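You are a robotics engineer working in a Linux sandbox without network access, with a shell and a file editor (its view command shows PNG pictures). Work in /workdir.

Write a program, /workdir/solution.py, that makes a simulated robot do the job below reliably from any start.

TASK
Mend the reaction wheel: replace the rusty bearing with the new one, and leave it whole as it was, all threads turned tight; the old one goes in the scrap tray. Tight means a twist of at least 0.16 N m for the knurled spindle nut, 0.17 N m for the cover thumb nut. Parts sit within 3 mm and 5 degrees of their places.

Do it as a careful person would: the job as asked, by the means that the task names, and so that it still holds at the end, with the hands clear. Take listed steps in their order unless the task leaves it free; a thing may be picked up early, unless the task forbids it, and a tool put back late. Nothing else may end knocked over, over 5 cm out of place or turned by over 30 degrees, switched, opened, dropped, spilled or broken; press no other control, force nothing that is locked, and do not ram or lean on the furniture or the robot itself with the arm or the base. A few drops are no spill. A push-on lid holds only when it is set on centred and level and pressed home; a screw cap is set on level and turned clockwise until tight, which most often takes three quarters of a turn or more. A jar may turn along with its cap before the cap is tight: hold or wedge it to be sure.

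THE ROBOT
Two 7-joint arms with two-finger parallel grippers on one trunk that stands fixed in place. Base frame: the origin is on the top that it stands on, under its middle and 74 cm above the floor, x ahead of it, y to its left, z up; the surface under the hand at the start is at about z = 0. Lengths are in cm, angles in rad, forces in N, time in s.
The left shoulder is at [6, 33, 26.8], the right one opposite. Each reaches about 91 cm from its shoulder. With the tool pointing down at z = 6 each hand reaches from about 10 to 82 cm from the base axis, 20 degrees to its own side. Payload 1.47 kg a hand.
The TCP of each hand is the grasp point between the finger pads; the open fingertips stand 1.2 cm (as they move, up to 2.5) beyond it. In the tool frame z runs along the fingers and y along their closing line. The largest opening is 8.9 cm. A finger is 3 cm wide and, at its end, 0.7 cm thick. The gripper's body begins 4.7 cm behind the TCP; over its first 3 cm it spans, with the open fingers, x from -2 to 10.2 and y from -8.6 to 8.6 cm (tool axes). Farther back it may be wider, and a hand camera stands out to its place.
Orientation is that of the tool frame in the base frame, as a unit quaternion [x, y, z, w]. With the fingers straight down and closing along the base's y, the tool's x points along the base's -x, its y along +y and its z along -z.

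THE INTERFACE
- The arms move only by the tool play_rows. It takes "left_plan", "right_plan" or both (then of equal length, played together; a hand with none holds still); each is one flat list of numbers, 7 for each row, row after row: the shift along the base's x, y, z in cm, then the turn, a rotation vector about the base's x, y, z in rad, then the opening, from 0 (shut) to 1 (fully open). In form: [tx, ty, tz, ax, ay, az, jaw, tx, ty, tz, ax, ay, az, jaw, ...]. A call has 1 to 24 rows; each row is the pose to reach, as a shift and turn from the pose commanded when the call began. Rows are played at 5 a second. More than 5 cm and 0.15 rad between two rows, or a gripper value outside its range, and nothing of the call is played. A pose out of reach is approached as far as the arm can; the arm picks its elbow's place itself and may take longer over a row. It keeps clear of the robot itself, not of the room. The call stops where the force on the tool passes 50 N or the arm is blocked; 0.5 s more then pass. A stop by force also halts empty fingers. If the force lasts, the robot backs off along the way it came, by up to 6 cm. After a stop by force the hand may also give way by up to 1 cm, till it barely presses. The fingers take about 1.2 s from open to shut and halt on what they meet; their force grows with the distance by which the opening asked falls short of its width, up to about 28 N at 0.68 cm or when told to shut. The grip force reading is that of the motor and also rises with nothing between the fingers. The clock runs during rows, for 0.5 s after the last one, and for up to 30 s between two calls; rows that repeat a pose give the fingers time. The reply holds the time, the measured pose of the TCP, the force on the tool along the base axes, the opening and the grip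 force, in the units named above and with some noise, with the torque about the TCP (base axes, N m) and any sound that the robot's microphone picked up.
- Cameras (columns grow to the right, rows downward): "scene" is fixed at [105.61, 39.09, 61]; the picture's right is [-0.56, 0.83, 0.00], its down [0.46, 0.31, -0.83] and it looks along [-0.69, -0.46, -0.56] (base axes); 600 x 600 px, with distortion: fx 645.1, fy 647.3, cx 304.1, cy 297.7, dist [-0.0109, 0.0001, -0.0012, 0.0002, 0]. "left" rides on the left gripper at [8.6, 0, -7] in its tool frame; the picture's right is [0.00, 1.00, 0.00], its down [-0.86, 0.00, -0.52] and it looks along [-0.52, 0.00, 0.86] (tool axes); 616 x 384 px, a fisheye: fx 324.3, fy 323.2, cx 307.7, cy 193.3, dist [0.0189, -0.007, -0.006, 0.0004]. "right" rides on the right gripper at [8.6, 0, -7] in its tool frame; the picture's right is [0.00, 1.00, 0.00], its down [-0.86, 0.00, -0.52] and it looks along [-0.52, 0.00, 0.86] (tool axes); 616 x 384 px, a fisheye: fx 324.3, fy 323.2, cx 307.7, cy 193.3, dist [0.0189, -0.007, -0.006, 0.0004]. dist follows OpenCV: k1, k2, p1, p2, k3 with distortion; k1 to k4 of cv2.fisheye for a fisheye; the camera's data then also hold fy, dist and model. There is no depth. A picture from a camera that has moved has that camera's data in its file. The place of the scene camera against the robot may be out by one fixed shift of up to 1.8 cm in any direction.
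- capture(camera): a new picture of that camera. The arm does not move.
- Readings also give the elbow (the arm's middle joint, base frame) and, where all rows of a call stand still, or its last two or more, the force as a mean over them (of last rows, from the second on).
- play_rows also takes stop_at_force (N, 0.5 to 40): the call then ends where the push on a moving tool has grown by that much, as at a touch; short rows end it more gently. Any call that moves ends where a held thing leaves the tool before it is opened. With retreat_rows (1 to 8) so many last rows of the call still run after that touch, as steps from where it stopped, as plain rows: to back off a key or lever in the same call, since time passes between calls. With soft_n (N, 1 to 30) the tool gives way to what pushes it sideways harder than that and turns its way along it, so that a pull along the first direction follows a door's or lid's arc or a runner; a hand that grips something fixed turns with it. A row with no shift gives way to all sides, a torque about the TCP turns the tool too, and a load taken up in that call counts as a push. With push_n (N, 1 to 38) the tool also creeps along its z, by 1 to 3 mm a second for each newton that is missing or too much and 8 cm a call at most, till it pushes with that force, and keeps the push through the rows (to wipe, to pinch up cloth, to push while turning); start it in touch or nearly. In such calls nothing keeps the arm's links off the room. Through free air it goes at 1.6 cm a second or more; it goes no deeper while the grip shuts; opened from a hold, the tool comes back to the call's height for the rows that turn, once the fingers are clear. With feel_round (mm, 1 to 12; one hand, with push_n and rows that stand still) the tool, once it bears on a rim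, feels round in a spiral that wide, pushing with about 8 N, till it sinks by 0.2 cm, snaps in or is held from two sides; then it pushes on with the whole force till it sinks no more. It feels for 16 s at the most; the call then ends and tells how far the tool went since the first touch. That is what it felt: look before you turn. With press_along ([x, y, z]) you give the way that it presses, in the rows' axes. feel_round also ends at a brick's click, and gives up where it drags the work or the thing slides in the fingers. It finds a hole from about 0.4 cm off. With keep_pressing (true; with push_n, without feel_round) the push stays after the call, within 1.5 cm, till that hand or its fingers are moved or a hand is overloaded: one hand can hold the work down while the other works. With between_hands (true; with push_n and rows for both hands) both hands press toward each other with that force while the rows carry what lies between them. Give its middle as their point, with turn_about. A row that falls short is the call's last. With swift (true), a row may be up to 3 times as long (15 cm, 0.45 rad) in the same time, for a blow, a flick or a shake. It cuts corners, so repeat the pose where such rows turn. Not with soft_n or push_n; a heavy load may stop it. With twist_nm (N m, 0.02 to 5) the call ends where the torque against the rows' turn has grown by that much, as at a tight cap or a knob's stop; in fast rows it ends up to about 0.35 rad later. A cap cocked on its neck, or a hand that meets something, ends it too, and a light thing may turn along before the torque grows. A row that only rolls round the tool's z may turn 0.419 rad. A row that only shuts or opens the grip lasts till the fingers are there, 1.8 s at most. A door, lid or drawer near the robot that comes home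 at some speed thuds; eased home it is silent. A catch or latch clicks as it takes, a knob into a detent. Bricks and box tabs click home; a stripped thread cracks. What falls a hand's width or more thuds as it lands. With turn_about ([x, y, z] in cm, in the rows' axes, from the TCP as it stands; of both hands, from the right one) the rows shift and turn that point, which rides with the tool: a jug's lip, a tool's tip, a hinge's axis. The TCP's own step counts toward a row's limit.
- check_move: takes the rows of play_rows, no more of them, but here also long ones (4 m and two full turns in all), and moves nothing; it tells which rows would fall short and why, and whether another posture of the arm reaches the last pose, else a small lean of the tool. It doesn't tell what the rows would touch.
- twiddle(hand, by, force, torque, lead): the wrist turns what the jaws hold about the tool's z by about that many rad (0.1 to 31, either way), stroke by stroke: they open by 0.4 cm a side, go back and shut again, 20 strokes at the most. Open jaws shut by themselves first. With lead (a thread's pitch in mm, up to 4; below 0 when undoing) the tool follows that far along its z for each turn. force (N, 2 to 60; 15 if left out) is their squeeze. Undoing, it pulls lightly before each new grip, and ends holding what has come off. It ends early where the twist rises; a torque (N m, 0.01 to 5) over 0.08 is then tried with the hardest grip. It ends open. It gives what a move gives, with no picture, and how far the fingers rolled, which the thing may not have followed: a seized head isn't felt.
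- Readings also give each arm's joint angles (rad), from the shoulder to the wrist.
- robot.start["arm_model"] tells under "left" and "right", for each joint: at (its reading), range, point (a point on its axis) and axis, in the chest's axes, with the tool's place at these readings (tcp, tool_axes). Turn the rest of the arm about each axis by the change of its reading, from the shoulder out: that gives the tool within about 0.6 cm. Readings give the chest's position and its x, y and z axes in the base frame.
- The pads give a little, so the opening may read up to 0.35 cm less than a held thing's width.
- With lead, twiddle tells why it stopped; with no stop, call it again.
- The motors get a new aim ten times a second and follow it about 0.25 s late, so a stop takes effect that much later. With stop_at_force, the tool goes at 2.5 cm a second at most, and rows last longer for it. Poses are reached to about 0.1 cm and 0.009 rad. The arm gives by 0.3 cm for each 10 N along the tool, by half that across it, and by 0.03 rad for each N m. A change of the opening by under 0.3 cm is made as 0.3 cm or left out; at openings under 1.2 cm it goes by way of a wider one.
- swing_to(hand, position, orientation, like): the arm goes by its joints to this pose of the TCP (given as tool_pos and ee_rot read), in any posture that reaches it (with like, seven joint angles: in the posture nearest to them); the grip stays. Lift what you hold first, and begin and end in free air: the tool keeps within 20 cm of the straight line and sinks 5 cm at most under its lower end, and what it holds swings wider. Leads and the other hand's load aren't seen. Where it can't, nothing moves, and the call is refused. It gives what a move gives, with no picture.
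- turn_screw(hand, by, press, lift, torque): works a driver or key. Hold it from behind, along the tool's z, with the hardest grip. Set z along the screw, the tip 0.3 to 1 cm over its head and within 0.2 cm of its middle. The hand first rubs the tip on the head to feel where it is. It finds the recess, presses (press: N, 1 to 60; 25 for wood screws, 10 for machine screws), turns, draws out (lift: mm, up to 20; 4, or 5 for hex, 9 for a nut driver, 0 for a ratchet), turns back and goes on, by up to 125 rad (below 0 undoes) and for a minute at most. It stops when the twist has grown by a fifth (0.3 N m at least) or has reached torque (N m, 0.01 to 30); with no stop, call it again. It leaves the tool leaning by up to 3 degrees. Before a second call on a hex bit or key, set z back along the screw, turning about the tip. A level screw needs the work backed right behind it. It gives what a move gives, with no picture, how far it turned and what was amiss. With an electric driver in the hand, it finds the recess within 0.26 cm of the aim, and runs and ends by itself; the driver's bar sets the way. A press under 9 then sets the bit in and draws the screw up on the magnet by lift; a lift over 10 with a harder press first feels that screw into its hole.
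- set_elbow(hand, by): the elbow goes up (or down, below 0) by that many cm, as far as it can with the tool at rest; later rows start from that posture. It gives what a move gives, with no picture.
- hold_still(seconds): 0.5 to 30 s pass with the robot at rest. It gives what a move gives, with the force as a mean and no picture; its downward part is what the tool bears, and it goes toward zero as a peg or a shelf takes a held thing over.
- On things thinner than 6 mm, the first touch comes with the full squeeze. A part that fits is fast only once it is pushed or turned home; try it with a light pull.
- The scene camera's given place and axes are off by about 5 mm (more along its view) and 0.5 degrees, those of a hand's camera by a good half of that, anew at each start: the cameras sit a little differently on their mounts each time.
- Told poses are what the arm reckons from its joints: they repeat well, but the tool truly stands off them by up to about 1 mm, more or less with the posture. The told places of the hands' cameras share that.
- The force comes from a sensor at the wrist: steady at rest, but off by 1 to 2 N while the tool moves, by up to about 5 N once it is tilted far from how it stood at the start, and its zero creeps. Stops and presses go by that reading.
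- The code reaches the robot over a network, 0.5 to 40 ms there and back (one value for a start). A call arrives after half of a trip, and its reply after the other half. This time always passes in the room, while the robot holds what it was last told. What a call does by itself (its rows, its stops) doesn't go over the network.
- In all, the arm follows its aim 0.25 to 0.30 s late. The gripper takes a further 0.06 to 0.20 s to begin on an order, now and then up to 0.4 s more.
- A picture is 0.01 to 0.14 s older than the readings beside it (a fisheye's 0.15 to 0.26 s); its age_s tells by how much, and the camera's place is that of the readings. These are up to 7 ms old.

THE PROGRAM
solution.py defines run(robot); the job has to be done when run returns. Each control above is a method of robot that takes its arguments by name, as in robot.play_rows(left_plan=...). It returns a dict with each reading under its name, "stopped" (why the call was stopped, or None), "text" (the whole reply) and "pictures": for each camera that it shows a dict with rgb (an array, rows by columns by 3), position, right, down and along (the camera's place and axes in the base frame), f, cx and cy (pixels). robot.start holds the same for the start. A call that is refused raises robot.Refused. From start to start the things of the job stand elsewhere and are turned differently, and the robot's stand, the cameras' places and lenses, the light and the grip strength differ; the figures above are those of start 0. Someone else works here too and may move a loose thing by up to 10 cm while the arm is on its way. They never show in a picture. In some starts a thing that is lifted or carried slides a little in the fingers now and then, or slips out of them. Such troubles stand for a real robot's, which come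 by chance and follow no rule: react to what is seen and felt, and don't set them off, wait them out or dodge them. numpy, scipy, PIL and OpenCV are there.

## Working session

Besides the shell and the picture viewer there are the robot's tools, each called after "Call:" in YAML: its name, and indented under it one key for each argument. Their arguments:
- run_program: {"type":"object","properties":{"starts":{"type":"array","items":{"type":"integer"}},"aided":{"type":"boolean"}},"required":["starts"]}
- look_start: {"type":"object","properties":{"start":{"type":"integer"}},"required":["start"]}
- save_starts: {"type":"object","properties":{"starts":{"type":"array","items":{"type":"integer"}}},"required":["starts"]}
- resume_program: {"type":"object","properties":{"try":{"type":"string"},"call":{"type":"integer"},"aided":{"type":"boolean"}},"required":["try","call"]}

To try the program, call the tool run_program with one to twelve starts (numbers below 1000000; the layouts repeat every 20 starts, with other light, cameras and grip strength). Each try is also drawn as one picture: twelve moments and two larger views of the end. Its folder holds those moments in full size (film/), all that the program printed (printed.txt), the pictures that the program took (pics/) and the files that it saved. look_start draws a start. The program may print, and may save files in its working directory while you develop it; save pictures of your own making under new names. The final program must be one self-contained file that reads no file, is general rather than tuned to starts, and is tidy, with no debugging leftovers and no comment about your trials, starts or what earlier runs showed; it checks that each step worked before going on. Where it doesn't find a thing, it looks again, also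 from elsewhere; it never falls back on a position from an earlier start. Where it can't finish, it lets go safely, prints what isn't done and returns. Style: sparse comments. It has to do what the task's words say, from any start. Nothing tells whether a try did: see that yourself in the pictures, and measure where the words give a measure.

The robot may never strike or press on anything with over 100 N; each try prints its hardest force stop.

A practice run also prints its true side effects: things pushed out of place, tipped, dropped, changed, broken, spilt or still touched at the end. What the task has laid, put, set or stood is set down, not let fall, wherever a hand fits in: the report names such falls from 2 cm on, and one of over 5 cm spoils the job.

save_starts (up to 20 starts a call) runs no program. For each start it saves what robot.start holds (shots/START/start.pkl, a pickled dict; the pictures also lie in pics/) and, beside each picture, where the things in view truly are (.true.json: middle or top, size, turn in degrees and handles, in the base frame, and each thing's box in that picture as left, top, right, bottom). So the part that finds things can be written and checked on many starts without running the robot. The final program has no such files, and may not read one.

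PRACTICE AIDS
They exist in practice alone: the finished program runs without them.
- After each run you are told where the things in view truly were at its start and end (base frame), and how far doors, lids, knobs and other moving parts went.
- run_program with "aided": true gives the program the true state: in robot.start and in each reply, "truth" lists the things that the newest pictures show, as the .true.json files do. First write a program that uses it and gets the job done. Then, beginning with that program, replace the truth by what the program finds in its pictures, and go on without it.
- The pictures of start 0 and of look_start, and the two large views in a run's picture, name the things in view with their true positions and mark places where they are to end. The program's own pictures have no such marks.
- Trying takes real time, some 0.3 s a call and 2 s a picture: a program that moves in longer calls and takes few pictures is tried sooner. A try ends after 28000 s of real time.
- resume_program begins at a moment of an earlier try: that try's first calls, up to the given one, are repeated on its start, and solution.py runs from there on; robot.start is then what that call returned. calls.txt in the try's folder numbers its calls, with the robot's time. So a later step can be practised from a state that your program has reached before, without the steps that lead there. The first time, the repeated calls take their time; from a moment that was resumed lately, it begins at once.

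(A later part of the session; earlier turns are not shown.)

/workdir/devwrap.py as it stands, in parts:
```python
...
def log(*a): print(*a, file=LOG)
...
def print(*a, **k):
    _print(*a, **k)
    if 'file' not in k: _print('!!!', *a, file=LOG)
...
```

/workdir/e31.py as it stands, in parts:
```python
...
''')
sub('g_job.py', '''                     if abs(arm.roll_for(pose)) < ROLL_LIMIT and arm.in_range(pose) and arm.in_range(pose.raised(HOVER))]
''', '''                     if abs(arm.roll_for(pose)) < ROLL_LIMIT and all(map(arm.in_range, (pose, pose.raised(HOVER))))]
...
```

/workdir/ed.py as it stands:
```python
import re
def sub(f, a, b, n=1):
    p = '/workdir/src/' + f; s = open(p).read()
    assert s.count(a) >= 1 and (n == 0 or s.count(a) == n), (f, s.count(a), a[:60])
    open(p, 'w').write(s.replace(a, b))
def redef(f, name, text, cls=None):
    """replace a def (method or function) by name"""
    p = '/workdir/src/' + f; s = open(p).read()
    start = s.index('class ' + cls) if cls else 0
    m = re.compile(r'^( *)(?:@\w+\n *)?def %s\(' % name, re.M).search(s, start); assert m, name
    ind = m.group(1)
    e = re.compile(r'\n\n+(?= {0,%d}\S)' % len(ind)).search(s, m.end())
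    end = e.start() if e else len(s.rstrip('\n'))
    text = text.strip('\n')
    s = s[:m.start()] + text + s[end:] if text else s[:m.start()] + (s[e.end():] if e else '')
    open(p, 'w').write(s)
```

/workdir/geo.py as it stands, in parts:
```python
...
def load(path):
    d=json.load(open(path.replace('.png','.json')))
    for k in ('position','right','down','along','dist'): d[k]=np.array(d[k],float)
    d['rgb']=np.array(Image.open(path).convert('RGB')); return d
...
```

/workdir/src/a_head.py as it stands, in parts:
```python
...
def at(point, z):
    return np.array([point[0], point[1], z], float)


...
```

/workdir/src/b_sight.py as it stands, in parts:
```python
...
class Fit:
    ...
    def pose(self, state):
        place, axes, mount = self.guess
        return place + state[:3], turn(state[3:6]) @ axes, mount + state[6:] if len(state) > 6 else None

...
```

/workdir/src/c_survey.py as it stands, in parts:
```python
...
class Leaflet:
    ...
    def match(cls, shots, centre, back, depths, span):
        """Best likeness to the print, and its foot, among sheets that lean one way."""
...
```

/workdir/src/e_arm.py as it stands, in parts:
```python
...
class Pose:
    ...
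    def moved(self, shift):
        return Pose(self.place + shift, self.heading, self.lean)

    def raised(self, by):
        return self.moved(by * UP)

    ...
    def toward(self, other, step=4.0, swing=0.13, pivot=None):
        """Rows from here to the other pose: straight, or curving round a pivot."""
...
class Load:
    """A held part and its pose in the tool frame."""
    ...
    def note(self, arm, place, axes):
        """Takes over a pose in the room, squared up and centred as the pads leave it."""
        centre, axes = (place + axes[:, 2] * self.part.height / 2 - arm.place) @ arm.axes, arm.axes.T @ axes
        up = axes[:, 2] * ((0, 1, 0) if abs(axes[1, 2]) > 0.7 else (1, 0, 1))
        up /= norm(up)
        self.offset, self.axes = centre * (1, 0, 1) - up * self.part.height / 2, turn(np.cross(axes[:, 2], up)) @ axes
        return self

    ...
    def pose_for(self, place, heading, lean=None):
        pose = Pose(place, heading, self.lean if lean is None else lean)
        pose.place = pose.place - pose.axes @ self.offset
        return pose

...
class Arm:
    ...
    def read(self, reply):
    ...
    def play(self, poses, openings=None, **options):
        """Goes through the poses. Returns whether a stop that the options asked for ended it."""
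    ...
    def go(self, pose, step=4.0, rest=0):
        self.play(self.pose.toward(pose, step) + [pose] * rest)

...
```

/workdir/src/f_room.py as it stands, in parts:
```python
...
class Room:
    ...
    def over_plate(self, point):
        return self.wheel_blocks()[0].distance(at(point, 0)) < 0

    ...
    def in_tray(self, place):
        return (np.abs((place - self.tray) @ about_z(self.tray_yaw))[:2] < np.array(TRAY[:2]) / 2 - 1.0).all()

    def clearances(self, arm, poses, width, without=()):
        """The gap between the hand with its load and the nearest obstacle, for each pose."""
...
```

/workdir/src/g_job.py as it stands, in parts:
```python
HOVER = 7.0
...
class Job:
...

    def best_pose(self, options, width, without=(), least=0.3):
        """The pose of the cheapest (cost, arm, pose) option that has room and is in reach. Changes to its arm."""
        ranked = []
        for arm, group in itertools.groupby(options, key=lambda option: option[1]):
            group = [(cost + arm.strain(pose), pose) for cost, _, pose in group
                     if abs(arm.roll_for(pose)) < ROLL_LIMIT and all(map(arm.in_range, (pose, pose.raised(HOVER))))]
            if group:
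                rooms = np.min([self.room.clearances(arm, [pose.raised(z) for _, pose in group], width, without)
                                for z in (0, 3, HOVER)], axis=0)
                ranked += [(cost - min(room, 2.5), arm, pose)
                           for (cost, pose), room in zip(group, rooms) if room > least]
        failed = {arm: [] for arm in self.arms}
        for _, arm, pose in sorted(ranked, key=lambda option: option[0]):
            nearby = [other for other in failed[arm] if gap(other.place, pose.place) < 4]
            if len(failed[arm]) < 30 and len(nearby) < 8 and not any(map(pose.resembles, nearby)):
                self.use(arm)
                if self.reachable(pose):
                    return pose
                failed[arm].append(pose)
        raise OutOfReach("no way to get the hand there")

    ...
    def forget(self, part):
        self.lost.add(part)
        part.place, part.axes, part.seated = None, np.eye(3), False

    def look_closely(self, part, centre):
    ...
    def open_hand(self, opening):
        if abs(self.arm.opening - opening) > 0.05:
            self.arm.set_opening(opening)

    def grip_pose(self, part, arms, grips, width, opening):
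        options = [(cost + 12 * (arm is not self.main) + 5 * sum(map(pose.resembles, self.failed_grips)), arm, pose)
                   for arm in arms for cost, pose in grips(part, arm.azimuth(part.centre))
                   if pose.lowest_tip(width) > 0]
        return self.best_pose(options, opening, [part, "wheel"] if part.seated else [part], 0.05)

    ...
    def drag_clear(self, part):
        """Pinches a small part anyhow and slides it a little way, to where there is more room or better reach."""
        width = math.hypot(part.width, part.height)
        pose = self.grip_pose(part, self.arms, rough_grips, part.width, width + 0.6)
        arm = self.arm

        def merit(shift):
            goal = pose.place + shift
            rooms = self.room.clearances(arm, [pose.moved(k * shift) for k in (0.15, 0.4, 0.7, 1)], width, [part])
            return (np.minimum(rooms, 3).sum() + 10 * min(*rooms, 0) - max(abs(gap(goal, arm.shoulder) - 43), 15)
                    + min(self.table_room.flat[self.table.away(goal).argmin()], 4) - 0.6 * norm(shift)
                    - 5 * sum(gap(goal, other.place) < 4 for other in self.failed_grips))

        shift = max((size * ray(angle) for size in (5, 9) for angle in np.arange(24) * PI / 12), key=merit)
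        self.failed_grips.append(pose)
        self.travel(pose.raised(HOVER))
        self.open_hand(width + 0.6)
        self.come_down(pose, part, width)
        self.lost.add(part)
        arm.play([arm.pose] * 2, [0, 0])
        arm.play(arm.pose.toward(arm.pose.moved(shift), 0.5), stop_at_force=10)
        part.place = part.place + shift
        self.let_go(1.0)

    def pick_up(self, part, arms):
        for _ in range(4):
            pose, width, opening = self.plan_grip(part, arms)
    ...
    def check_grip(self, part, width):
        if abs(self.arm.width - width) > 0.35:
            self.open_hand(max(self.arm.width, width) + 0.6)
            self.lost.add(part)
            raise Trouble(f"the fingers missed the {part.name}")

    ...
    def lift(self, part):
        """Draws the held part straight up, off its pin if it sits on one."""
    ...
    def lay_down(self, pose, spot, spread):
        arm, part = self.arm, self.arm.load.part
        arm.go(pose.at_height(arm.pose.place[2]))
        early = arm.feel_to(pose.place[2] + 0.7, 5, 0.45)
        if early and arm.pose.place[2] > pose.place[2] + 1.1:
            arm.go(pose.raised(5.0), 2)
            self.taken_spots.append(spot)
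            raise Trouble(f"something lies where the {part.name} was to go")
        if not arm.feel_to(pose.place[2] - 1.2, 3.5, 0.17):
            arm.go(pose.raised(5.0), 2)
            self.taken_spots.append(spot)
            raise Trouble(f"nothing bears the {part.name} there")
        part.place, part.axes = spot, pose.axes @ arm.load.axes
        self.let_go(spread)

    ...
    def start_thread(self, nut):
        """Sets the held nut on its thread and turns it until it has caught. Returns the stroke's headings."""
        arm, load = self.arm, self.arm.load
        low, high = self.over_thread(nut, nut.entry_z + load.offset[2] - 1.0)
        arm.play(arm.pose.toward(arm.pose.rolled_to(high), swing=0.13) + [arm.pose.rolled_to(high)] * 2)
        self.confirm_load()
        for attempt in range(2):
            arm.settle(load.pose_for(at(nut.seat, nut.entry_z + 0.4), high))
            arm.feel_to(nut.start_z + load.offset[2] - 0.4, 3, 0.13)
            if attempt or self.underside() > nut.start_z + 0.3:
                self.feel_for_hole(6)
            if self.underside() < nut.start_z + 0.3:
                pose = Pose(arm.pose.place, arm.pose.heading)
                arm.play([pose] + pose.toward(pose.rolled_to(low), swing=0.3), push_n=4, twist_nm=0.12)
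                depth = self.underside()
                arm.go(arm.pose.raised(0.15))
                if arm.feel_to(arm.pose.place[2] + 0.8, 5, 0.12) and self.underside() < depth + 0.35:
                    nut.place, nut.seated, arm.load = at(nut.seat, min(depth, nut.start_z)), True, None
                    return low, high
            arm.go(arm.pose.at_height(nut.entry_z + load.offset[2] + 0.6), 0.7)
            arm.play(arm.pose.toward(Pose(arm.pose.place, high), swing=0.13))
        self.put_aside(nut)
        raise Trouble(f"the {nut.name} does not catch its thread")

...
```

```bash
cd /workdir; sed -n 345,520p runs/046_start356/log.txt | cut -c1-220 | grep -v "hold_still\|capture" | head -130; ls runs/046_start356 | head -30; cat vd.py | head -40
```

```text
436 679 l settle<come_down<pick_up<hold_ 2  [43.53 28.89 5.41] h-0.41 l0.004 F[0.0 -0.1 1.6] T[0.00 0.02 0.00] w5.41 j-0.32 e55   
437 681 l feel_to<come_down<pick_up<hold 7 stop_=7 [43.56 28.94 2.64] h-0.41 l0.004 F[0.0 0.0 1.5] T[-0.01 0.02 0.01] w5.41 j-0.38 e55   
438 683 l close_on<pick_up<hold_well<put 2  [43.52 28.95 2.62] h-0.40 l0.003 F[-0.1 0.2 1.6] T[-0.08 0.00 0.01] w3.14 j-0.38 e55   
439 684 l lift<pick_up<hold_well<put_on 2  [43.51 28.94 6.04] h-0.40 l0.003 F[-0.2 0.3 1.2] T[-0.07 0.00 0.00] w3.14 j-0.30 e56   
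442 687 l slide_on<put_on 12  [29.51 13.54 11.91] h-0.69 l0.002 F[-0.3 -0.3 1.4] T[-0.05 -0.02 0.00] w5.64 j0.05 e55   
   DROP new bearing on row 9 at [29.53 13.52 11.92] from wheel 0.0
443 688 l slide_on<put_on 2  [29.52 13.54 11.90] h-0.69 l0.003 F[-0.1 -0.1 1.4] T[0.02 -0.01 0.01] w0.00 j0.05 e55   
!!! the new bearing slipped out of the fingers
444 689 l back_off 1  [29.52 13.54 11.90] h-0.69 l0.003 F[-0.1 -0.1 1.4] T[0.02 0.00 0.00] w0.00 j0.05 e55   
445 690 l set_opening<open_hand<back_off 1  [29.52 13.54 11.90] h-0.69 l0.003 F[-0.1 -0.1 1.4] T[0.02 0.00 0.00] w0.99 j0.05 e55   
446 692 l feel_to<back_off 3 stop_=14 [29.56 13.57 13.01] h-0.69 l0.002 F[-0.1 0.1 0.9] T[-0.04 -0.01 0.01] w0.99 j0.05 e55   
447 693 l set_opening<open_hand<search<p 1  [29.57 13.57 13.01] h-0.69 l0.002 F[0.1 0.1 1.0] T[-0.02 0.01 0.01] w8.88 j0.05 e55   
449 698 l travel<views_over<search<put_o 20  [29.54 13.57 18.02] h1.21 l0.000 F[0.1 0.1 1.2] T[-0.05 0.04 0.02] w8.88 j1.77 e54   
450 699 l pause<views_over<search<put_on hold  [29.53 13.58 18.01] h1.21 l0.000 F[0.2 0.1 1.1] T[-0.04 0.04 0.02] w8.88 j1.77 e54   
453 701 l travel<views_over<search<put_o 8  [29.53 13.58 18.02] h-0.69 l0.000 F[0.1 0.2 1.5] T[-0.05 0.03 0.00] w8.88 j0.04 e54   
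454 702 l pause<views_over<search<put_on hold  [29.53 13.58 18.01] h-0.69 l0.000 F[0.1 0.2 1.5] T[-0.04 0.04 0.00] w8.88 j0.05 e54   
457 705 l travel<views_over<search<put_o 8  [29.53 13.57 17.99] h-2.59 l0.002 F[-0.2 0.3 1.4] T[-0.07 0.00 0.01] w8.88 j-1.65 e53   
458 706 l pause<views_over<search<put_on hold  [29.53 13.57 17.99] h-2.59 l0.002 F[-0.2 0.3 1.5] T[-0.05 -0.05 0.01] w8.88 j-1.65 e53   
   sight new bearing shot 58 span 0.4 NONE err [-1.06 -1.29 -0.40] yaw -59.0 tilt 76 BAD
   fallen new bearing shot 58 n 3 span 16 at [30.62 14.75 4.13] tilt 76 sup 0.39 err [0.02 -0.05 0.03] yaw -59.0 tilt 76
461 713 l travel<views_over<look_closely 7  [30.65 14.80 13.15] h-2.34 l0.002 F[0.4 -0.2 1.0] T[-0.02 0.01 0.01] w8.88 j-1.48 e54   
462 714 l pause<views_over<look_closely< hold  [30.64 14.80 13.16] h-2.34 l0.002 F[0.1 0.1 1.1] T[-0.03 0.06 0.01] w8.88 j-1.48 e54   
465 716 l travel<views_over<look_closely 8  [30.67 14.79 13.13] h-0.63 l0.002 F[0.1 0.0 1.6] T[-0.01 0.00 0.01] w8.88 j0.07 e55   
466 717 l pause<views_over<look_closely< hold  [30.66 14.79 13.12] h-0.63 l0.002 F[-0.1 -0.1 1.5] T[0.00 0.01 0.00] w8.88 j0.07 e55   
469 720 l travel<views_over<look_closely 8  [30.67 14.79 13.10] h1.07 l0.000 F[0.0 0.2 1.6] T[-0.04 0.00 0.01] w8.88 j1.64 e55   
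470 720 l pause<views_over<look_closely< hold  [30.67 14.79 13.10] h1.06 l0.000 F[-0.2 0.1 1.7] T[-0.04 -0.03 0.01] w8.88 j1.64 e55   
   fallen new bearing shot 61 n 3 span 2.48 at [30.59 14.74 4.19] tilt 76 sup 0.46 err [-0.01 -0.06 0.09] yaw -59.0 tilt 76
474 731 l travel<drag_clear<plan_grip<pi 8  [30.87 15.10 12.42] h0.87 l0.345 F[0.0 -0.1 1.4] T[0.01 -0.07 0.01] w8.88 j1.05 e56   
475 733 l set_opening<open_hand<drag_cle 1  [30.87 15.10 12.42] h0.87 l0.345 F[-0.1 -0.1 1.4] T[0.05 -0.06 0.01] w4.09 j1.05 e56   
476 734 l settle<come_down<drag_clear<pl 3  [30.93 15.05 9.21] h0.87 l0.345 F[-0.3 -0.1 1.5] T[0.04 -0.10 0.01] w4.03 j0.99 e56   
477 736 l feel_to<come_down<drag_clear<p 9 stop_=7 [30.87 15.09 5.48] h0.87 l0.345 F[-0.3 0.7 2.1] T[-0.04 -0.11 0.04] w4.03 j0.88 e56   
478 738 l drag_clear<plan_grip<pick_up<h 2  [30.91 15.06 5.51] h0.86 l0.346 F[0.7 -0.6 2.0] T[-0.06 -0.09 -0.01] w3.33 j0.88 e56   
479 739 l drag_clear<plan_grip<pick_up<h 10 stop_=10 [30.65 14.54 5.53] h0.87 l0.346 F[0.6 -0.6 1.8] T[0.05 -0.03 -0.01] w3.07 j0.90 e56 STOP stopped in row 4 (left hand): the force on the tool changed   
480 740 l set_opening<let_go<drag_clear< 1  [30.57 14.56 5.47] h0.87 l0.346 F[0.4 -0.1 2.7] T[0.05 -0.06 0.00] w4.12 j0.90 e56   
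481 742 l let_go<drag_clear<plan_grip<pi 7  [30.60 14.62 12.45] h0.87 l0.346 F[-0.2 0.0 1.5] T[0.04 -0.12 0.02] w4.09 j1.06 e56   
!!! the new bearing lay so that the hand could not take it
482 743 l back_off 1  [30.60 14.62 12.44] h0.87 l0.346 F[-0.3 -0.1 1.4] T[0.02 -0.07 0.01] w4.09 j1.06 e56   
483 744 l feel_to<back_off 2 stop_=14 [30.57 14.51 13.00] h0.87 l0.346 F[0.1 -0.3 1.1] T[0.07 -0.02 -0.01] w4.09 j1.07 e56   
485 745 l travel<straighten<back_off 5  [30.60 14.55 13.07] h0.86 l0.006 F[0.1 0.3 1.6] T[-0.05 -0.01 0.00] w4.09 j1.45 e55   
486 747 l set_opening<open_hand<search<p 1  [30.61 14.57 13.05] h0.86 l0.004 F[-0.1 0.4 1.4] T[-0.14 -0.01 0.00] w8.84 j1.46 e55   
488 749 l travel<views_over<search<put_o 7  [27.55 9.95 18.01] h1.08 l0.004 F[-0.5 -0.3 1.5] T[-0.03 -0.06 0.01] w8.84 j1.78 e55   
489 750 l pause<views_over<search<put_on hold  [27.56 9.97 18.01] h1.08 l0.004 F[-0.3 0.2 1.6] T[-0.08 -0.02 0.01] w8.84 j1.78 e55   
492 752 l travel<views_over<search<put_o 8  [27.53 9.96 18.02] h-0.82 l0.002 F[-0.1 0.0 1.2] T[-0.03 -0.04 0.01] w8.84 j0.05 e55   
493 753 l pause<views_over<search<put_on hold  [27.54 9.96 18.03] h-0.81 l0.003 F[-0.2 0.0 1.2] T[0.02 0.03 0.01] w8.84 j0.05 e55   
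496 756 l travel<views_over<search<put_o 8  [27.50 9.98 17.97] h-2.72 l0.004 F[-0.1 0.2 1.3] T[-0.04 0.02 0.00] w8.84 j-1.68 e54   
497 757 l pause<views_over<search<put_on hold  [27.50 9.99 17.96] h-2.72 l0.004 F[0.0 0.1 1.4] T[-0.05 0.03 0.00] w8.84 j-1.68 e54   
   sight new bearing shot 64 span 0.4 NONE err [-1.06 -0.99 -0.50] yaw -42.0 tilt 83 BAD
   fallen new bearing shot 64 n 3 span 16 at [30.58 14.46 4.15] tilt 90 sup 0.39 err [-0.02 -0.04 -0.05] yaw -42.0 tilt 83
500 766 l travel<views_over<look_closely 8  [30.56 14.46 13.18] h-2.34 l0.004 F[0.4 -0.3 1.0] T[-0.03 0.03 0.01] w8.84 j-1.48 e55   
501 768 l pause<views_over<look_closely< hold  [30.56 14.46 13.18] h-2.34 l0.004 F[0.2 -0.1 1.3] T[-0.02 0.02 0.01] w8.84 j-1.48 e55   
504 770 l travel<views_over<look_closely 8  [30.62 14.44 13.20] h-0.64 l0.004 F[0.0 0.0 1.3] T[0.02 0.03 0.01] w8.84 j0.08 e55   
505 771 l pause<views_over<look_closely< hold  [30.61 14.45 13.18] h-0.64 l0.004 F[0.1 -0.2 1.2] T[0.01 0.03 0.01] w8.84 j0.08 e55   
508 773 l travel<views_over<look_closely 8  [30.62 14.44 13.17] h1.06 l0.002 F[0.0 0.1 1.2] T[-0.01 -0.02 0.01] w8.84 j1.65 e55   
509 774 l pause<views_over<look_closely< hold  [30.62 14.44 13.17] h1.05 l0.002 F[-0.1 0.2 1.2] T[-0.06 -0.01 0.01] w8.84 j1.65 e55   
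   fallen new bearing shot 67 n 3 span 2.48 at [30.59 14.46 4.16] tilt 90 sup 0.44 err [-0.01 -0.04 -0.04] yaw -42.0 tilt 83
513 786 l travel<drag_clear<plan_grip<pi 12  [30.08 14.40 12.54] h0.11 l0.348 F[-0.1 -0.0 1.2] T[-0.02 0.00 0.01] w8.84 j1.16 e54   
514 787 l set_opening<open_hand<drag_cle 1  [30.08 14.40 12.54] h0.11 l0.348 F[-0.2 0.1 1.2] T[-0.03 0.02 0.00] w4.09 j1.16 e54   
515 788 l settle<come_down<drag_clear<pl 3  [30.11 14.35 9.30] h0.11 l0.348 F[0.1 0.3 1.5] T[-0.07 0.10 0.01] w4.09 j1.24 e55   
516 791 l feel_to<come_down<drag_clear<p 9 stop_=7 [30.06 14.39 5.55] h0.10 l0.348 F[0.2 0.3 1.5] T[-0.07 0.11 0.00] w4.09 j1.45 e56   
517 792 l drag_clear<plan_grip<pick_up<h 2  [30.13 13.78 5.61] h0.11 l0.354 F[1.0 -9.7 -1.0] T[-0.30 -0.06 0.38] w1.75 j1.48 e56   
518 793 l drag_clear<plan_grip<pick_up<h 18 stop_=10 [30.15 13.76 5.62] h0.12 l0.356 F[0.4 -0.7 0.8] T[-0.01 -0.01 0.39] w1.72 j1.49 e56 STOP stopped in row 2 (left hand): the force on the tool changed   
519 794 l set_opening<let_go<drag_clear< 1  [30.15 13.77 5.61] h0.11 l0.348 F[0.2 -0.3 1.1] T[0.01 0.10 0.03] w2.67 j1.46 e56   
520 796 l let_go<drag_clear<plan_grip<pi 7  [30.11 13.77 12.62] h0.11 l0.352 F[-0.2 0.0 1.2] T[0.01 0.02 0.02] w2.67 j1.16 e54   
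!!! the new bearing lay so that the hand could not take it
521 797 l back_off 1  [30.11 13.77 12.61] h0.11 l0.352 F[-0.2 -0.1 1.0] T[-0.05 0.02 0.00] w2.67 j1.16 e54   
523 798 l travel<straighten<back_off 5  [30.10 13.73 12.63] h0.11 l0.015 F[0.2 -0.0 1.2] T[-0.04 0.05 0.01] w2.67 j0.81 e55   
524 800 l reset_posture 6  [30.11 13.75 34.13] h0.11 l0.016 F[0.0 0.4 1.5] T[-0.09 0.04 0.01] w2.67 j0.82 e54   
525 803 l reset_posture swin posit=[30.109999999999996, 13.75, 36.0] like=[-0.648, -0.417, 0.398, 2.175, 0.161, 1.358, 0.0] orien=[0.9437873882258876, -0.33055312103466483, 0.0, 0.0] [30.11 13.73 36.02] h-0.67 l0.002 F[0
526 804 l set_opening<open_hand<search<p 1  [30.11 13.75 36.01] h-0.67 l0.002 F[0.0 -0.2 1.3] T[0.01 0.00 0.01] w8.88 j-0.43 e51   
528 809 l travel<views_over<search<put_o 22  [38.87 11.56 17.94] h-2.48 l0.004 F[0.7 -0.2 0.8] T[0.00 0.07 0.01] w8.88 j-2.00 e56   
529 810 l pause<views_over<search<put_on hold  [38.87 11.57 17.94] h-2.48 l0.004 F[0.4 -0.1 1.2] T[-0.02 0.05 0.01] w8.88 j-2.00 e56   
532 812 l travel<views_over<search<put_o 8  [38.85 11.62 18.03] h-0.58 l0.003 F[-0.2 -0.3 1.2] T[0.03 -0.04 0.00] w8.88 j-0.16 e56   
533 813 l pause<views_over<search<put_on hold  [38.85 11.63 18.02] h-0.58 l0.003 F[-0.3 -0.5 1.1] T[0.06 -0.07 0.01] w8.88 j-0.16 e56   
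536 816 l travel<views_over<search<put_o 8  [38.86 11.62 17.96] h1.32 l0.002 F[0.1 -0.0 1.4] T[-0.04 0.01 0.01] w8.88 j1.61 e55   
537 817 l pause<views_over<search<put_on hold  [38.86 11.62 17.96] h1.32 l0.004 F[0.1 0.0 1.4] T[-0.01 0.03 0.01] w8.88 j1.61 e55   
   sight new bearing shot 70 span 0.4 NONE err [-2.06 -0.49 -0.60] yaw 7.0 tilt 82 BAD
   fallen new bearing shot 70 n 3 span 16 at [31.50 13.89 4.21] tilt 90 sup 0.44 err [-0.10 -0.11 -0.09] yaw 7.0 tilt 82
540 828 l travel<views_over<look_closely 8  [31.43 13.89 13.22] h1.05 l0.004 F[0.6 -0.0 1.1] T[-0.08 0.02 0.01] w8.88 j1.28 e53   
541 829 l pause<views_over<look_closely< hold  [31.44 13.89 13.23] h1.05 l0.004 F[0.3 0.2 1.4] T[-0.05 0.05 0.01] w8.88 j1.28 e53   
544 831 l travel<views_over<look_closely 8  [31.52 13.89 13.21] h-0.65 l0.000 F[0.4 0.2 1.3] T[-0.06 0.12 0.01] w8.88 j-0.24 e55   
545 832 l pause<views_over<look_closely< hold  [31.52 13.89 13.21] h-0.64 l0.002 F[0.6 0.2 1.2] T[-0.03 0.08 0.01] w8.88 j-0.23 e55   
548 834 l travel<views_over<look_closely 8  [31.53 13.91 13.22] h-2.34 l0.004 F[0.2 0.1 1.6] T[-0.02 0.04 0.01] w8.88 j-1.79 e55   
549 835 l pause<views_over<look_closely< hold  [31.53 13.91 13.21] h-2.34 l0.004 F[0.4 -0.0 1.6] T[-0.01 0.04 0.02] w8.88 j-1.79 e55   
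   fallen new bearing shot 73 n 3 span 2.48 at [31.54 13.91 4.21] tilt 90 sup 0.48 err [-0.06 -0.09 -0.09] yaw 7.0 tilt 82
553 848 l travel<drag_clear<plan_grip<pi 9  [31.01 13.74 12.59] h-2.74 l0.351 F[0.4 0.1 1.6] T[-0.04 0.18 0.03] w8.88 j-1.77 e54   
554 849 l set_opening<open_hand<drag_cle 1  [31.01 13.73 12.59] h-2.74 l0.351 F[0.5 0.1 1.7] T[-0.06 0.17 0.02] w4.09 j-1.77 e54   
555 850 l settle<come_down<drag_clear<pl 3  [31.06 13.75 9.31] h-2.74 l0.349 F[0.4 0.1 1.6] T[-0.05 0.13 0.01] w4.09 j-1.68 e55   
556 853 l feel_to<come_down<drag_clear<p 9 stop_=7 [31.11 13.75 5.56] h-2.74 l0.350 F[0.4 -0.2 1.7] T[-0.02 0.15 0.02] w4.03 j-1.47 e56   
557 854 l drag_clear<plan_grip<pick_up<h 2  [30.99 13.93 5.55] h-2.74 l0.347 F[-1.2 2.9 3.8] T[0.03 0.15 -0.05] w1.39 j-1.48 e56   
558 855 l drag_clear<plan_grip<pick_up<h 18 stop_=10 [30.97 13.91 5.55] h-2.75 l0.348 F[-0.8 1.1 2.3] T[-0.04 0.02 -0.03] w1.39 j-1.49 e56 STOP stopped in row 2 (left hand): the force on the tool changed   
559 856 l set_opening<let_go<drag_clear< 1  [30.96 13.81 5.59] h-2.74 l0.352 F[-0.1 1.0 2.7] T[-0.10 0.06 0.00] w2.38 j-1.48 e56   
560 858 l let_go<drag_clear<plan_grip<pi 7  [30.88 13.78 12.54] h-2.74 l0.352 F[0.2 0.2 1.8] T[-0.06 0.08 0.01] w2.38 j-1.76 e54   
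!!! the new bearing lay so that the hand could not take it
561 859 l back_off 1  [30.88 13.78 12.53] h-2.74 l0.352 F[0.2 0.2 1.7] T[-0.06 0.09 0.01] w2.38 j-1.76 e54   
563 861 l travel<straighten<back_off 5  [30.96 13.78 12.60] h-2.74 l0.006 F[0.1 0.1 1.6] T[-0.04 0.02 0.01] w2.38 j-2.14 e55   
564 863 l reset_posture 6  [30.91 13.80 34.00] h-2.74 l0.002 F[-0.2 0.1 1.5] T[-0.03 -0.02 0.01] w2.38 j-2.15 e54   
565 865 l reset_posture swin posit=[30.91, 13.8, 36.0] like=[-0.648, -0.417, 0.398, 2.175, 0.161, 1.358, 0.0] orien=[0.9465813798378899, -0.3224650234431581, 0.0, 0.0] [30.92 13.81 35.96] h-0.65 l0.003 F[0.2 0.0 2.2] T[-
566 867 l set_opening<open_hand<search<p 1  [30.92 13.81 35.96] h-0.65 l0.003 F[0.3 0.1 1.7] T[-0.03 0.05 0.01] w8.88 j-0.41 e51   
568 872 l travel<views_over<search<put_o 23  [39.19 10.07 18.03] h-2.51 l0.002 F[0.5 -0.2 1.5] T[-0.03 0.02 0.00] w8.88 j-1.99 e56   
569 873 l pause<views_over<search<put_on hold  [39.19 10.08 18.04] h-2.51 l0.002 F[0.1 0.1 2.0] T[-0.07 0.03 0.01] w8.88 j-1.99 e56   
572 875 l travel<views_over<search<put_o 8  [39.18 10.09 18.00] h-0.61 l0.002 F[0.3 0.0 1.6] T[-0.01 0.02 0.00] w8.88 j-0.14 e56   
573 876 l pause<views_over<search<put_on hold  [39.17 10.09 17.99] h-0.61 l0.002 F[0.3 -0.1 1.7] T[-0.01 0.03 0.01] w8.88 j-0.14 e56   
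576 879 l travel<views_over<search<put_o 8  [39.16 10.07 18.03] h1.29 l0.008 F[0.2 0.1 1.6] T[-0.04 0.03 0.01] w8.88 j1.68 e55   
577 880 l pause<views_over<search<put_on hold  [39.15 10.07 18.03] h1.29 l0.008 F[0.2 0.1 1.8] T[0.01 -0.01 0.00] w8.88 j1.68 e55   
   sight new bearing shot 76 span 0.4 NONE err [-2.06 -0.69 -0.50] yaw 23.0 tilt 90 BAD
   fallen new bearing shot 76 n 3 span 16 at [31.51 14.11 4.20] tilt 90 sup 0.53 err [-0.09 -0.09 0.00] yaw 23.0 tilt 90
580 889 l travel<views_over<look_closely 8  [31.43 14.08 13.19] h1.06 l0.004 F[0.6 0.1 1.4] T[-0.02 0.02 0.00] w8.88 j1.32 e53   
581 890 l pause<views_over<look_closely< hold  [31.45 14.08 13.22] h1.06 l0.003 F[0.3 0.2 1.7] T[-0.03 0.04 0.00] w8.88 j1.32 e53   
584 892 l travel<views_over<look_closely 8  [31.49 14.06 13.30] h-0.64 l0.003 F[0.0 0.1 1.8] T[-0.06 0.04 0.02] w8.88 j-0.21 e55   
585 893 l pause<views_over<look_closely< hold  [31.50 14.05 13.30] h-0.64 l0.003 F[0.1 0.2 1.8] T[-0.05 0.00 0.01] w8.88 j-0.21 e55   
588 895 l travel<views_over<look_closely 8  [31.51 14.10 13.21] h-2.34 l0.006 F[0.3 -0.1 1.5] T[0.01 0.05 0.02] w8.88 j-1.78 e55   
589 896 l pause<views_over<look_closely< hold  [31.52 14.10 13.22] h-2.34 l0.006 F[0.5 -0.2 1.6] T[0.04 0.07 0.02] w8.88 j-1.78 e55   
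   fallen new bearing shot 79 n 3 span 2.48 at [31.52 14.11 4.23] tilt 90 sup 0.49 err [-0.08 -0.09 0.03] yaw 23.0 tilt 90
593 911 l travel<drag_clear<plan_grip<pi 24  [30.89 14.02 12.58] h0.11 l0.350 F[0.1 0.2 1.3] T[-0.02 -0.10 0.01] w8.88 j0.43 e56   
594 912 l set_opening<open_hand<drag_cle 1  [30.89 14.01 12.58] h0.11 l0.350 F[-0.1 0.2 1.4] T[-0.03 -0.11 0.01] w4.09 j0.43 e56   
595 914 l settle<come_down<drag_clear<pl 3  [30.91 14.02 9.41] h0.11 l0.350 F[0.0 -0.1 1.7] T[0.02 -0.10 0.00] w4.09 j0.44 e56   
596 916 l feel_to<come_down<drag_clear<p 9 stop_=7 [30.94 14.03 5.57] h0.11 l0.350 F[0.0 -0.1 1.7] T[0.00 -0.09 0.01] w4.09 j0.45 e56   
597 918 l drag_clear<plan_grip<pick_up<h 2  [30.96 13.98 5.59] h0.13 l0.350 F[-0.2 -1.5 2.0] T[0.17 -0.11 0.48] w1.55 j0.47 e55   
598 919 l drag_clear<plan_grip<pick_up<h 10 stop_=10 [30.90 13.93 5.64] h0.12 l0.340 F[0.0 -4.0 1.4] T[-0.02 -0.12 0.07] w1.39 j0.45 e55 STOP stopped in row 3 (left hand): the force on the tool changed   
599 920 l set_opening<let_go<drag_clear< 1  [30.93 14.03 5.61] h0.11 l0.350 F[-0.1 -1.1 1.5] T[0.04 -0.14 0.00] w2.38 j0.45 e56   
600 922 l let_go<drag_clear<plan_grip<pi 7  [30.91 14.02 12.63] h0.11 l0.350 F[0.0 0.2 1.6] T[-0.02 -0.01 0.01] w2.38 j0.43 e56   
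!!! the new bearing lay so that the hand could not take it
601 922 l back_off 1  [30.91 14.02 12.63] h0.11 l0.350 F[0.3 0.2 1.4] T[-0.02 -0.04 0.01] w2.38 j0.43 e56   
603 924 l travel<straighten<back_off 5  [30.90 14.03 12.65] h0.11 l0.002 F[-0.1 0.0 1.8] T[-0.04 -0.01 0.01] w2.38 j0.53 e55   
604 926 l reset_posture 6  [30.94 14.05 33.98] h0.11 l0.003 F[0.7 0.0 1.6] T[-0.02 0.10 0.00] w2.38 j0.53 e53   
605 928 l reset_posture swin posit=[30.940000000000005, 14.05, 36.0] like=[-0.648, -0.417, 0.398, 2.175, 0.161, 1.358, 0.0] orien=[0.9476892585424143, -0.3191944066604693, 0.0, 0.0] [30.93 14.06 35.96] h-0.65 l0.003 F[0.
606 929 l set_opening<open_hand<search<p 1  [30.92 14.04 35.99] h-0.65 l0.003 F[0.4 0.0 1.7] T[-0.01 0.05 0.00] w8.88 j-0.41 e51   
608 934 l travel<views_over<search<put_o 24  [26.38 13.47 18.02] h-2.66 l0.004 F[0.3 -0.6 1.3] T[0.06 -0.04 0.01] w8.88 j-2.10 e53   
609 935 l pause<views_over<search<put_on hold  [26.39 13.47 18.03] h-2.66 l0.004 F[-0.2 -0.5 1.6] T[0.04 -0.05 0.01] w8.88 j-2.10 e53   
612 938 l travel<views_over<search<put_o 8  [26.39 13.44 18.05] h-0.76 l0.000 F[0.3 -0.1 1.6] T[-0.01 0.06 0.00] w8.88 j-0.46 e50   
calls.txt
film
film.png
log.txt
pics
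printed.txt
shots.pkl
solution.py
state_189.pkl
state_270.pkl
state_292.pkl
state_332.pkl
state_396.pkl
state_427.pkl
state_54.pkl
texts.txt
# offline helpers for vision work
import glob, json, os, sys, time, pickle
for _f in sorted(glob.glob('/workdir/src/[a-d]_*.py')): exec(compile(open(_f).read(),_f,'exec'))
from PIL import Image, ImageDraw
np.set_printoptions(precision=3,suppress=True,linewidth=170)
_o=pickle.load(open('/workdir/shots/0/start.pkl','rb')); _p=_o['pictures']['left']
_Rt=Rotation.from_quat(_o['left_ee_rot']).as_matrix()
CAM_AX=np.array([[0,1,0],[-0.8572,0,-0.515],[-0.515,0,0.8572]]); CAM_P=np.round((np.array(_p['position'])-_o['left_tool_pos'])@_Rt,2)
def shot(path,mount=None,width=8.88):
    d=json.load(open(path.replace('.png','.json'))); d['rgb']=np.array(Image.open(path).convert('RGB'))
    A=np.array([d['right'],d['down'],d['along']]); Rt=A.T@CAM_AX
    s=Shot(d,np.array(d['position'])-Rt@CAM_P,Rt,width,np.zeros(6) if mount is None else mount); s.path=path
    return s
def draw(s,things=(),mask=False,scale=2,crop=None,text=''):
    im=s.rgb.copy()
    if mask:
        X,Y=np.meshgrid(np.arange(-60,60,0.25),np.arange(-60,60,0.25)); P=np.stack([X+s.eye[0],Y+s.eye[1],0*X+s.eye[2]-30],-1)
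        uv=s.project(P); ok=s.shows(P,uv); ins=(uv[...,0]>4)&(uv[...,0]<610)&(uv[...,1]>4)&(uv[...,1]<379)
        q=uv[ins&~ok].round().astype(int); im[q[:,1],q[:,0],1]=160
    im=Image.fromarray(im).resize((616*scale,384*scale),Image.BICUBIC); D=ImageDraw.Draw(im); allp=[]
    for shape,place,axes in things:
        loc,w=shape.edges((s.eye-place)@axes); P=place+loc@axes.T; uv=s.project(P); ok=s.shows(P,uv)
        for u,v in (uv[ok]+0.5)*scale: D.ellipse([u-1,v-1,u+0.5,v+0.5],fill=(0,255,0)); allp.append((u,v))
    if crop and allp:
        c=(np.min(allp,0)+np.max(allp,0))/2; im=im.crop((int(c[0]-crop/2),int(c[1]-crop/2),int(c[0]+crop/2),int(c[1]+crop/2)))
    ImageDraw.Draw(im).text((3,3),text or '/'.join(s.path.split('/')[-3::2]),fill=(255,255,0))
    return im
def sheet(ims,cols=3,out='/workdir/v/a.png'):
    w=max(i.width for i in ims);h=max(i.height for i in ims); W=Image.new('RGB',(w*cols,h*((len(ims)+cols-1)//cols)))
    for k,i in enumerate(ims): W.paste(i,((k%cols)*w,(k//cols)*h))
    W.save(out)
def surveys():
    for d in sorted(glob.glob('/workdir/runs/01[45]_start*'),key=lambda d:int(d.split('start')[-1])):
        T=json.load(open(d+'/truth.json')); T.setdefault('scrap tray',[dict(centre=[*T['scrap'][0]['top'][:2],1.3],yaw=T['scrap'][0]['yaw'])] if 'scrap' in T else [dict(centre=[76,-8.7,1.3],yaw=0)]); T.setdefault('leaflet',[dict(centre=[-19.1,-4,13.3],yaw=90)]); M={'left':np.zeros(6),'right':np.zeros(6)}
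        F=[f for f in sorted(glob.glob(d+'/pics/*t.png'))]
        S=[shot(f,M[f.split('_')[-1][:-4]]) for f in F]
        yield int(d.split('start')[-1]),T,S[:10],S[10:]
import resource; resource.setrlimit(resource.RLIMIT_AS,(3<<30,3<<30))
class Lazy:
    def __init__(s,d):
```

```bash
cd /workdir; cat > t43.py <<'E'
import re,glob,collections
W=[2.35,2.77,4.95,3.59,3.19,2.0,1.5,1.4,2.2,4.08]
H=collections.defaultdict(list)
for f in sorted(glob.glob('runs/0[34]*_start*/log.txt')):
    L=open(f).read().split('\n'); step=''
    for i,l in enumerate(L):
        if l.startswith('=== STEP'): step=' '.join(l.split()[3:5])
        m=re.match(r'\d+ \d+ [lr] (close_on<|held_down<|screw_on<|pass_over<)\S* (\d+) .* w([\d.]+) ',l)
        if m and not 'twist' in l:
            H[(step.replace(' call',''),m.group(1))].append((float(m.group(3)),f.split('/')[1],l.split()[0],'missed' in ' '.join(L[i+1:i+4])))
for k,v in sorted(H.items()):
    c=collections.Counter(round(x[0],1) for x in v if not x[3])
    print(k,sorted(c.items()))
E
python3 t43.py
```

```text
('', 'close_on<') [(3.6, 2)]
('cover', 'close_on<') [(2.2, 2), (4.9, 2), (5.0, 107), (5.2, 3)]
('cover', 'pass_over<') [(5.0, 1), (7.4, 1)]
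('flywheel', 'close_on<') [(3.5, 41), (3.6, 50), (4.0, 1), (4.1, 5)]
('flywheel', 'pass_over<') [(3.5, 3), (3.6, 3), (6.0, 6)]
('new bearing', 'close_on<') [(3.1, 39), (3.2, 82), (3.6, 1)]
('rusty bearing', 'close_on<') [(3.1, 23), (3.2, 32), (3.4, 1), (3.5, 2)]
('spindle nut', 'close_on<') [(1.5, 3), (2.7, 142), (2.8, 75), (3.0, 1), (3.1, 2)]
('spindle nut', 'held_down<') [(2.7, 165), (2.8, 259)]
('spindle nut', 'screw_on<') [(2.7, 44), (2.8, 146)]
('thumb nut', 'close_on<') [(2.0, 4), (2.3, 793), (2.4, 175)]
('thumb nut', 'held_down<') [(2.3, 251), (2.4, 770)]
('thumb nut', 'screw_on<') [(2.3, 78), (2.4, 274)]
```

```bash
cd /workdir; cat >> t43.py <<'E'
print()
for k,v in sorted(H.items()):
    for w,run,call,miss in v:
        if k[1]=='close_on<' and min(abs(w-x) for x in W)>0.11 or (k[0].endswith('bearing') and w>3.3) or (k[0]=='spindle nut' and w>2.9):
            print(k[0],w,run,call,miss)
E
python3 t43.py | tail -n +15
```

```text
cover 5.25 037_start301 228 False
cover 5.15 041_start321 747 False
cover 0.0 041_start325 683 True
cover 0.0 041_start325 719 True
cover 0.0 041_start325 755 True
cover 0.0 041_start325 796 True
cover 0.0 041_start325 832 True
cover 0.0 041_start325 869 True
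cover 0.0 041_start325 905 True
cover 0.0 041_start325 941 True
cover 0.0 041_start325 977 True
cover 0.0 041_start325 1013 True
cover 0.0 041_start325 1049 True
cover 5.25 041_start337 704 False
flywheel 0.0 037_start304 339 True
flywheel 3.47 041_start321 379 False
flywheel 3.47 041_start321 535 False
flywheel 3.47 041_start321 582 False
flywheel 3.47 041_start325 553 False
flywheel 3.47 046_start343 433 False
flywheel 3.47 046_start343 544 False
flywheel 3.47 046_start343 588 False
flywheel 3.47 046_start346 386 False
flywheel 3.47 046_start346 820 False
new bearing 0.0 034_start100 188 True
new bearing 3.6 034_start100 282 False
new bearing 3.07 037_start312 489 False
new bearing 3.07 037_start312 513 False
new bearing 0.0 039_start312 863 True
new bearing 0.0 039_start313 3225 True
new bearing 3.07 040_start303 592 False
rusty bearing 0.0 046_start347 570 True
rusty bearing 3.48 046_start355 504 False
rusty bearing 3.48 046_start355 529 False
rusty bearing 3.44 046_start355 589 False
spindle nut 0.0 037_start303 491 True
spindle nut 0.0 037_start313 656 True
spindle nut 0.0 039_start302 588 True
spindle nut 0.0 039_start302 671 True
spindle nut 0.0 039_start302 844 True
spindle nut 0.0 039_start302 905 True
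spindle nut 0.0 039_start303 2112 True
spindle nut 0.0 039_start303 2366 True
spindle nut 3.16 039_start304 2254 True
spindle nut 3.0 039_start304 2352 False
spindle nut 3.08 039_start305 3596 False
spindle nut 3.08 039_start305 3625 False
spindle nut 0.0 039_start312 1226 True
spindle nut 0.0 039_start313 3688 True
spindle nut 0.0 040_start301 918 True
thumb nut 0.0 039_start307 240 True
thumb nut 0.0 040_start300 356 True
thumb nut 0.0 046_start349 1036 True
```

```bash
cd /workdir; rm -rf src_bak6; cp -r src src_bak6; cat > e32.py <<'E'
from ed import *
g='g_job.py'
sub(g,'''        for attempt in range(2):
            arm.go(load.pose_for(at(part.seat, part.entry_z + 1.2), heading))''','''        for _ in range(2):
            arm.go(load.pose_for(at(part.seat, part.entry_z + 1.2), heading))''')
sub(g,'''        if abs(self.arm.width - width) > 0.35:
            self.open_hand(max''','''        if not -0.35 < self.arm.width - width < (0.35 if part.large else 0.2):
            self.open_hand(max''')
sub(g,'''        if early and arm.pose.place[2] > pose.place[2] + 1.1:''','''        if early and arm.pose.place[2] > pose.place[2] + (2.1 if arm.load.askew else 1.1):''')
sub(g,'''    def best_pose(self, options, width, without=(), least=0.3):
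        """The pose of the cheapest (cost, arm, pose) option that has room and is in reach. Changes to its arm."""
        ranked = []''','''    def best_pose(self, options, width, without=(), least=0.3, shut=None):
        """The pose of the cheapest (cost, arm, pose) option that is in reach. Changes to its arm.

        The hand must have room there with its fingers `width` apart, and to close them to `shut`.
        """
        ranked, checks = [], [(0, width, 0), (3, width, 0), (HOVER, width, 0)] + [(0, shut, 0.3)] * bool(shut)''')
sub(g,'''                rooms = np.min([self.room.clearances(arm, [pose.raised(z) for _, pose in group], width, without)
                                for z in (0, 3, HOVER)], axis=0)''','''                rooms = np.min([self.room.clearances(arm, [pose.raised(z) for _, pose in group], opening, without)
                                + leeway for z, opening, leeway in checks], axis=0)''')
sub(g,'''[part, "wheel"] if part.seated else [part], 0.05)''','''[part, "wheel"] if part.seated else [part], 0.05, width)''')
sub(g,'''        """Pinches a small part anyhow and slides it a little way, to where there is more room or better reach."""''',
'''        """Pinches a small part anyhow and slides it to where there is more room, or lifts it out of a hollow."""''')
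sub(g,'''        self.lost.add(part)
        arm.play([arm.pose] * 2, [0, 0])
        arm.play(arm.pose.toward(arm.pose.moved(shift), 0.5), stop_at_force=10)''','''        arm.play([arm.pose] * 2, [0, 0])
        walled_in = self.room.over_plate(part.centre) or self.room.in_tray(part.centre)
        if walled_in and min(abs(arm.width - part.width), abs(arm.width - part.height)) < 0.2:
            arm.load = Load(part, arm.width).note(arm, part.place, part.axes)
            return self.lift(part)
        self.lost.add(part)
        arm.play(arm.pose.toward(arm.pose.moved(shift), 0.5), stop_at_force=10)''')
E
python3 e32.py; cat x_res.py; cat x_drop.py; cat build.py; grep -n "STEP\|DROP" runs/046_start350/log.txt runs/046_start355/log.txt; grep -n -A4 "DROP" runs/046_start355/log.txt | tail -12 | cut -c1-150
```

```text
# resume: RES = (run, state call, index of first step, lost part attr)
def real_run(robot):
    run_, call, first, lost = RES
    job = load_state(f'/workdir/runs/{run_}/state_{call}.pkl'); JOB[0] = job; job.robot = robot
    for a in job.arms:
        a.robot = robot; a.read(robot.start); a.aim_at_reading(); a.load = None; a.opening = a.width
    steps = job.steps()[first:LAST]
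    if lost:
        part = steps[0][2]; job.lost.add(part); part.place, part.seated = at(job.arm.place, 0), False; job.something_fell = True
    try:
        job.back_off()
        while steps:
            job.persist(*steps[0][1:]); steps.pop(0)
    except Trouble as t: print('Stopped', t)
    job.withdraw()
# drop tests: let go of carried parts at random moments
import random
RND = random.Random(); DROPPED = {}; DROP_P = [0.6]
_real_travel = Job.travel
def _travel(self, goal, without=()):
    arm = self.arm
    step = traceback.extract_stack()
    key = (id(arm.load.part), 'on' if any(f.name == 'put_on' for f in step) else 'off') if arm.load else None
    if key and key not in DROPPED and gap(arm.pose.place, goal.place) > 6:
        DROPPED[key] = 1
        if RND.random() < DROP_P[0]:
            arm.tend_elbow(goal)
            rows = self.room.route(arm, goal, without)
            if rows:
                k = RND.randrange(0, min(len(rows), 20)); part = arm.load.part
                rows = (rows + rows[-1:] * 3)[:k + 3]; load, arm.load = arm.load, None
                arm.play(rows, [0] * k + [part.width + 2.5] * 3)
                log('   DROP', part.name, key[1], 'row', k, 'at', f2(rows[k].place), 'from wheel %.1f' % gap(rows[k].place, self.room.wheel))
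                arm.load = load
                arm.play([arm.pose] * 2, [0, 0])
    return _real_travel(self, goal, without)
Job.travel = _travel
_rr = real_run
def real_run(robot):
    RND.seed(int(robot.start['left_tool_pos'][0] * 1000) + int(robot.start['right_tool_pos'][1] * 77000))
    _rr(robot)
import sys,glob
mode=sys.argv[1] if len(sys.argv)>1 else 'dev'
parts=[open(f).read().strip('\n') for f in sorted(glob.glob('/workdir/src/[a-z]_*.py'))]
text='\n\n\n'.join(parts)+'\n'
if mode!='final':
    text+='\n\n'+open('/workdir/devwrap.py').read()
    for extra in sys.argv[2:]: text+='\n\n'+open(extra).read()
open('/workdir/solution.py','w').write(text)
compile(text,'solution.py','exec'); print(mode,len(text.splitlines()),'lines')
runs/046_start350/log.txt:39:=== STEP put_aside thumb nut call 55 real 134 cpu 13
runs/046_start350/log.txt:64:   DROP thumb nut off row 9 at [22.07 -1.73 8.95] from wheel 12.2
runs/046_start350/log.txt:102:=== STEP put_aside thumb nut call 134 real 538 cpu 26
runs/046_start350/log.txt:128:   DROP thumb nut off row 5 at [23.41 12.15 13.75] from wheel 2.7
runs/046_start350/log.txt:167:=== STEP put_aside cover call 215 real 918 cpu 41
runs/046_start350/log.txt:188:=== STEP put_aside spindle nut call 237 real 970 cpu 44
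runs/046_start350/log.txt:213:   DROP spindle nut off row 17 at [27.97 -8.76 6.25] from wheel 20.3
runs/046_start350/log.txt:255:=== STEP put_aside flywheel call 319 real 1167 cpu 62
runs/046_start350/log.txt:271:   DROP flywheel off row 1 at [23.21 14.51 13.35] from wheel 4.5
runs/046_start350/log.txt:334:=== STEP scrap rusty bearing call 425 real 1288 cpu 71
runs/046_start350/log.txt:346:   DROP rusty bearing off row 11 at [20.16 -20.21 11.70] from wheel 30.6
runs/046_start350/log.txt:397:=== STEP put_on new bearing call 499 real 1362 cpu 86
runs/046_start350/log.txt:430:   DROP new bearing on row 10 at [31.37 11.13 6.34] from wheel 10.1
runs/046_start350/log.txt:477:=== STEP put_on flywheel call 597 real 1534 cpu 104
runs/046_start350/log.txt:501:=== STEP put_on spindle nut call 623 real 1565 cpu 105
runs/046_start350/log.txt:512:   DROP spindle nut on row 10 at [22.31 7.33 12.45] from wheel 3.2
runs/046_start355/log.txt:38:=== STEP put_aside thumb nut call 54 real 127 cpu 12
runs/046_start355/log.txt:74:=== STEP put_aside thumb nut call 93 real 360 cpu 13
runs/046_start355/log.txt:112:=== STEP put_aside cover call 134 real 660 cpu 14
runs/046_start355/log.txt:122:   DROP cover off row 17 at [19.98 -8.81 6.56] from wheel 28.4
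runs/046_start355/log.txt:163:=== STEP put_aside spindle nut call 198 real 850 cpu 26
runs/046_start355/log.txt:188:   DROP spindle nut off row 2 at [48.21 5.65 11.85] from wheel 3.3
runs/046_start355/log.txt:306:=== STEP put_aside flywheel call 387 real 1361 cpu 114
runs/046_start355/log.txt:320:   DROP flywheel off row 5 at [42.46 22.83 8.60] from wheel 19.4
runs/046_start355/log.txt:359:=== STEP scrap rusty bearing call 453 real 1446 cpu 121
runs/046_start355/log.txt:368:   DROP rusty bearing off row 9 at [27.56 8.44 11.70] from wheel 18.5
runs/046_start355/log.txt:497:=== STEP put_on new bearing call 650 real 1802 cpu 184
--
320:   DROP flywheel off row 5 at [42.46 22.83 8.60] from wheel 19.4
321-405 664 l put_aside 2  [41.42 29.15 7.70] h-0.10 l0.003 F[-0.4 0.1 0.2] T[-0.02 -0.06 0.01] w0.00 j-0.02 e56   
322-!!! the flywheel slipped out of the fingers
323-406 664 l back_off 1  [41.42 29.15 7.70] h-0.10 l0.003 F[-0.3 0.2 0.3] T[-0.03 -0.05 0.01] w0.00 j-0.02 e56   
324-407 665 l set_opening<open_hand<back_off 1  [41.42 29.15 7.69] h-0.10 l0.003 F[-0.3 0.2 0.3] T[0.01 -0.05 0.01] w1.00 j-0.02 e56   
--
368:   DROP rusty bearing off row 9 at [27.56 8.44 11.70] from wheel 18.5
369-467 740 l scrap 2  [23.09 9.66 11.69] h-1.84 l0.002 F[-0.2 0.1 0.4] T[0.02 -0.08 0.00] w0.00 j-1.22 e54   
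370-!!! the rusty bearing slipped out of the fingers
371-468 741 l back_off 1  [23.09 9.66 11.69] h-1.84 l0.002 F[-0.3 0.1 0.5] T[0.02 -0.05 0.00] w0.00 j-1.22 e54   
372-469 742 l set_opening<open_hand<back_off 1  [23.09 9.66 11.69] h-1.84 l0.002 F[-0.3 0.1 0.4] T[0.00 -0.04 0.00] w1.00 j-1.22 e54   
```

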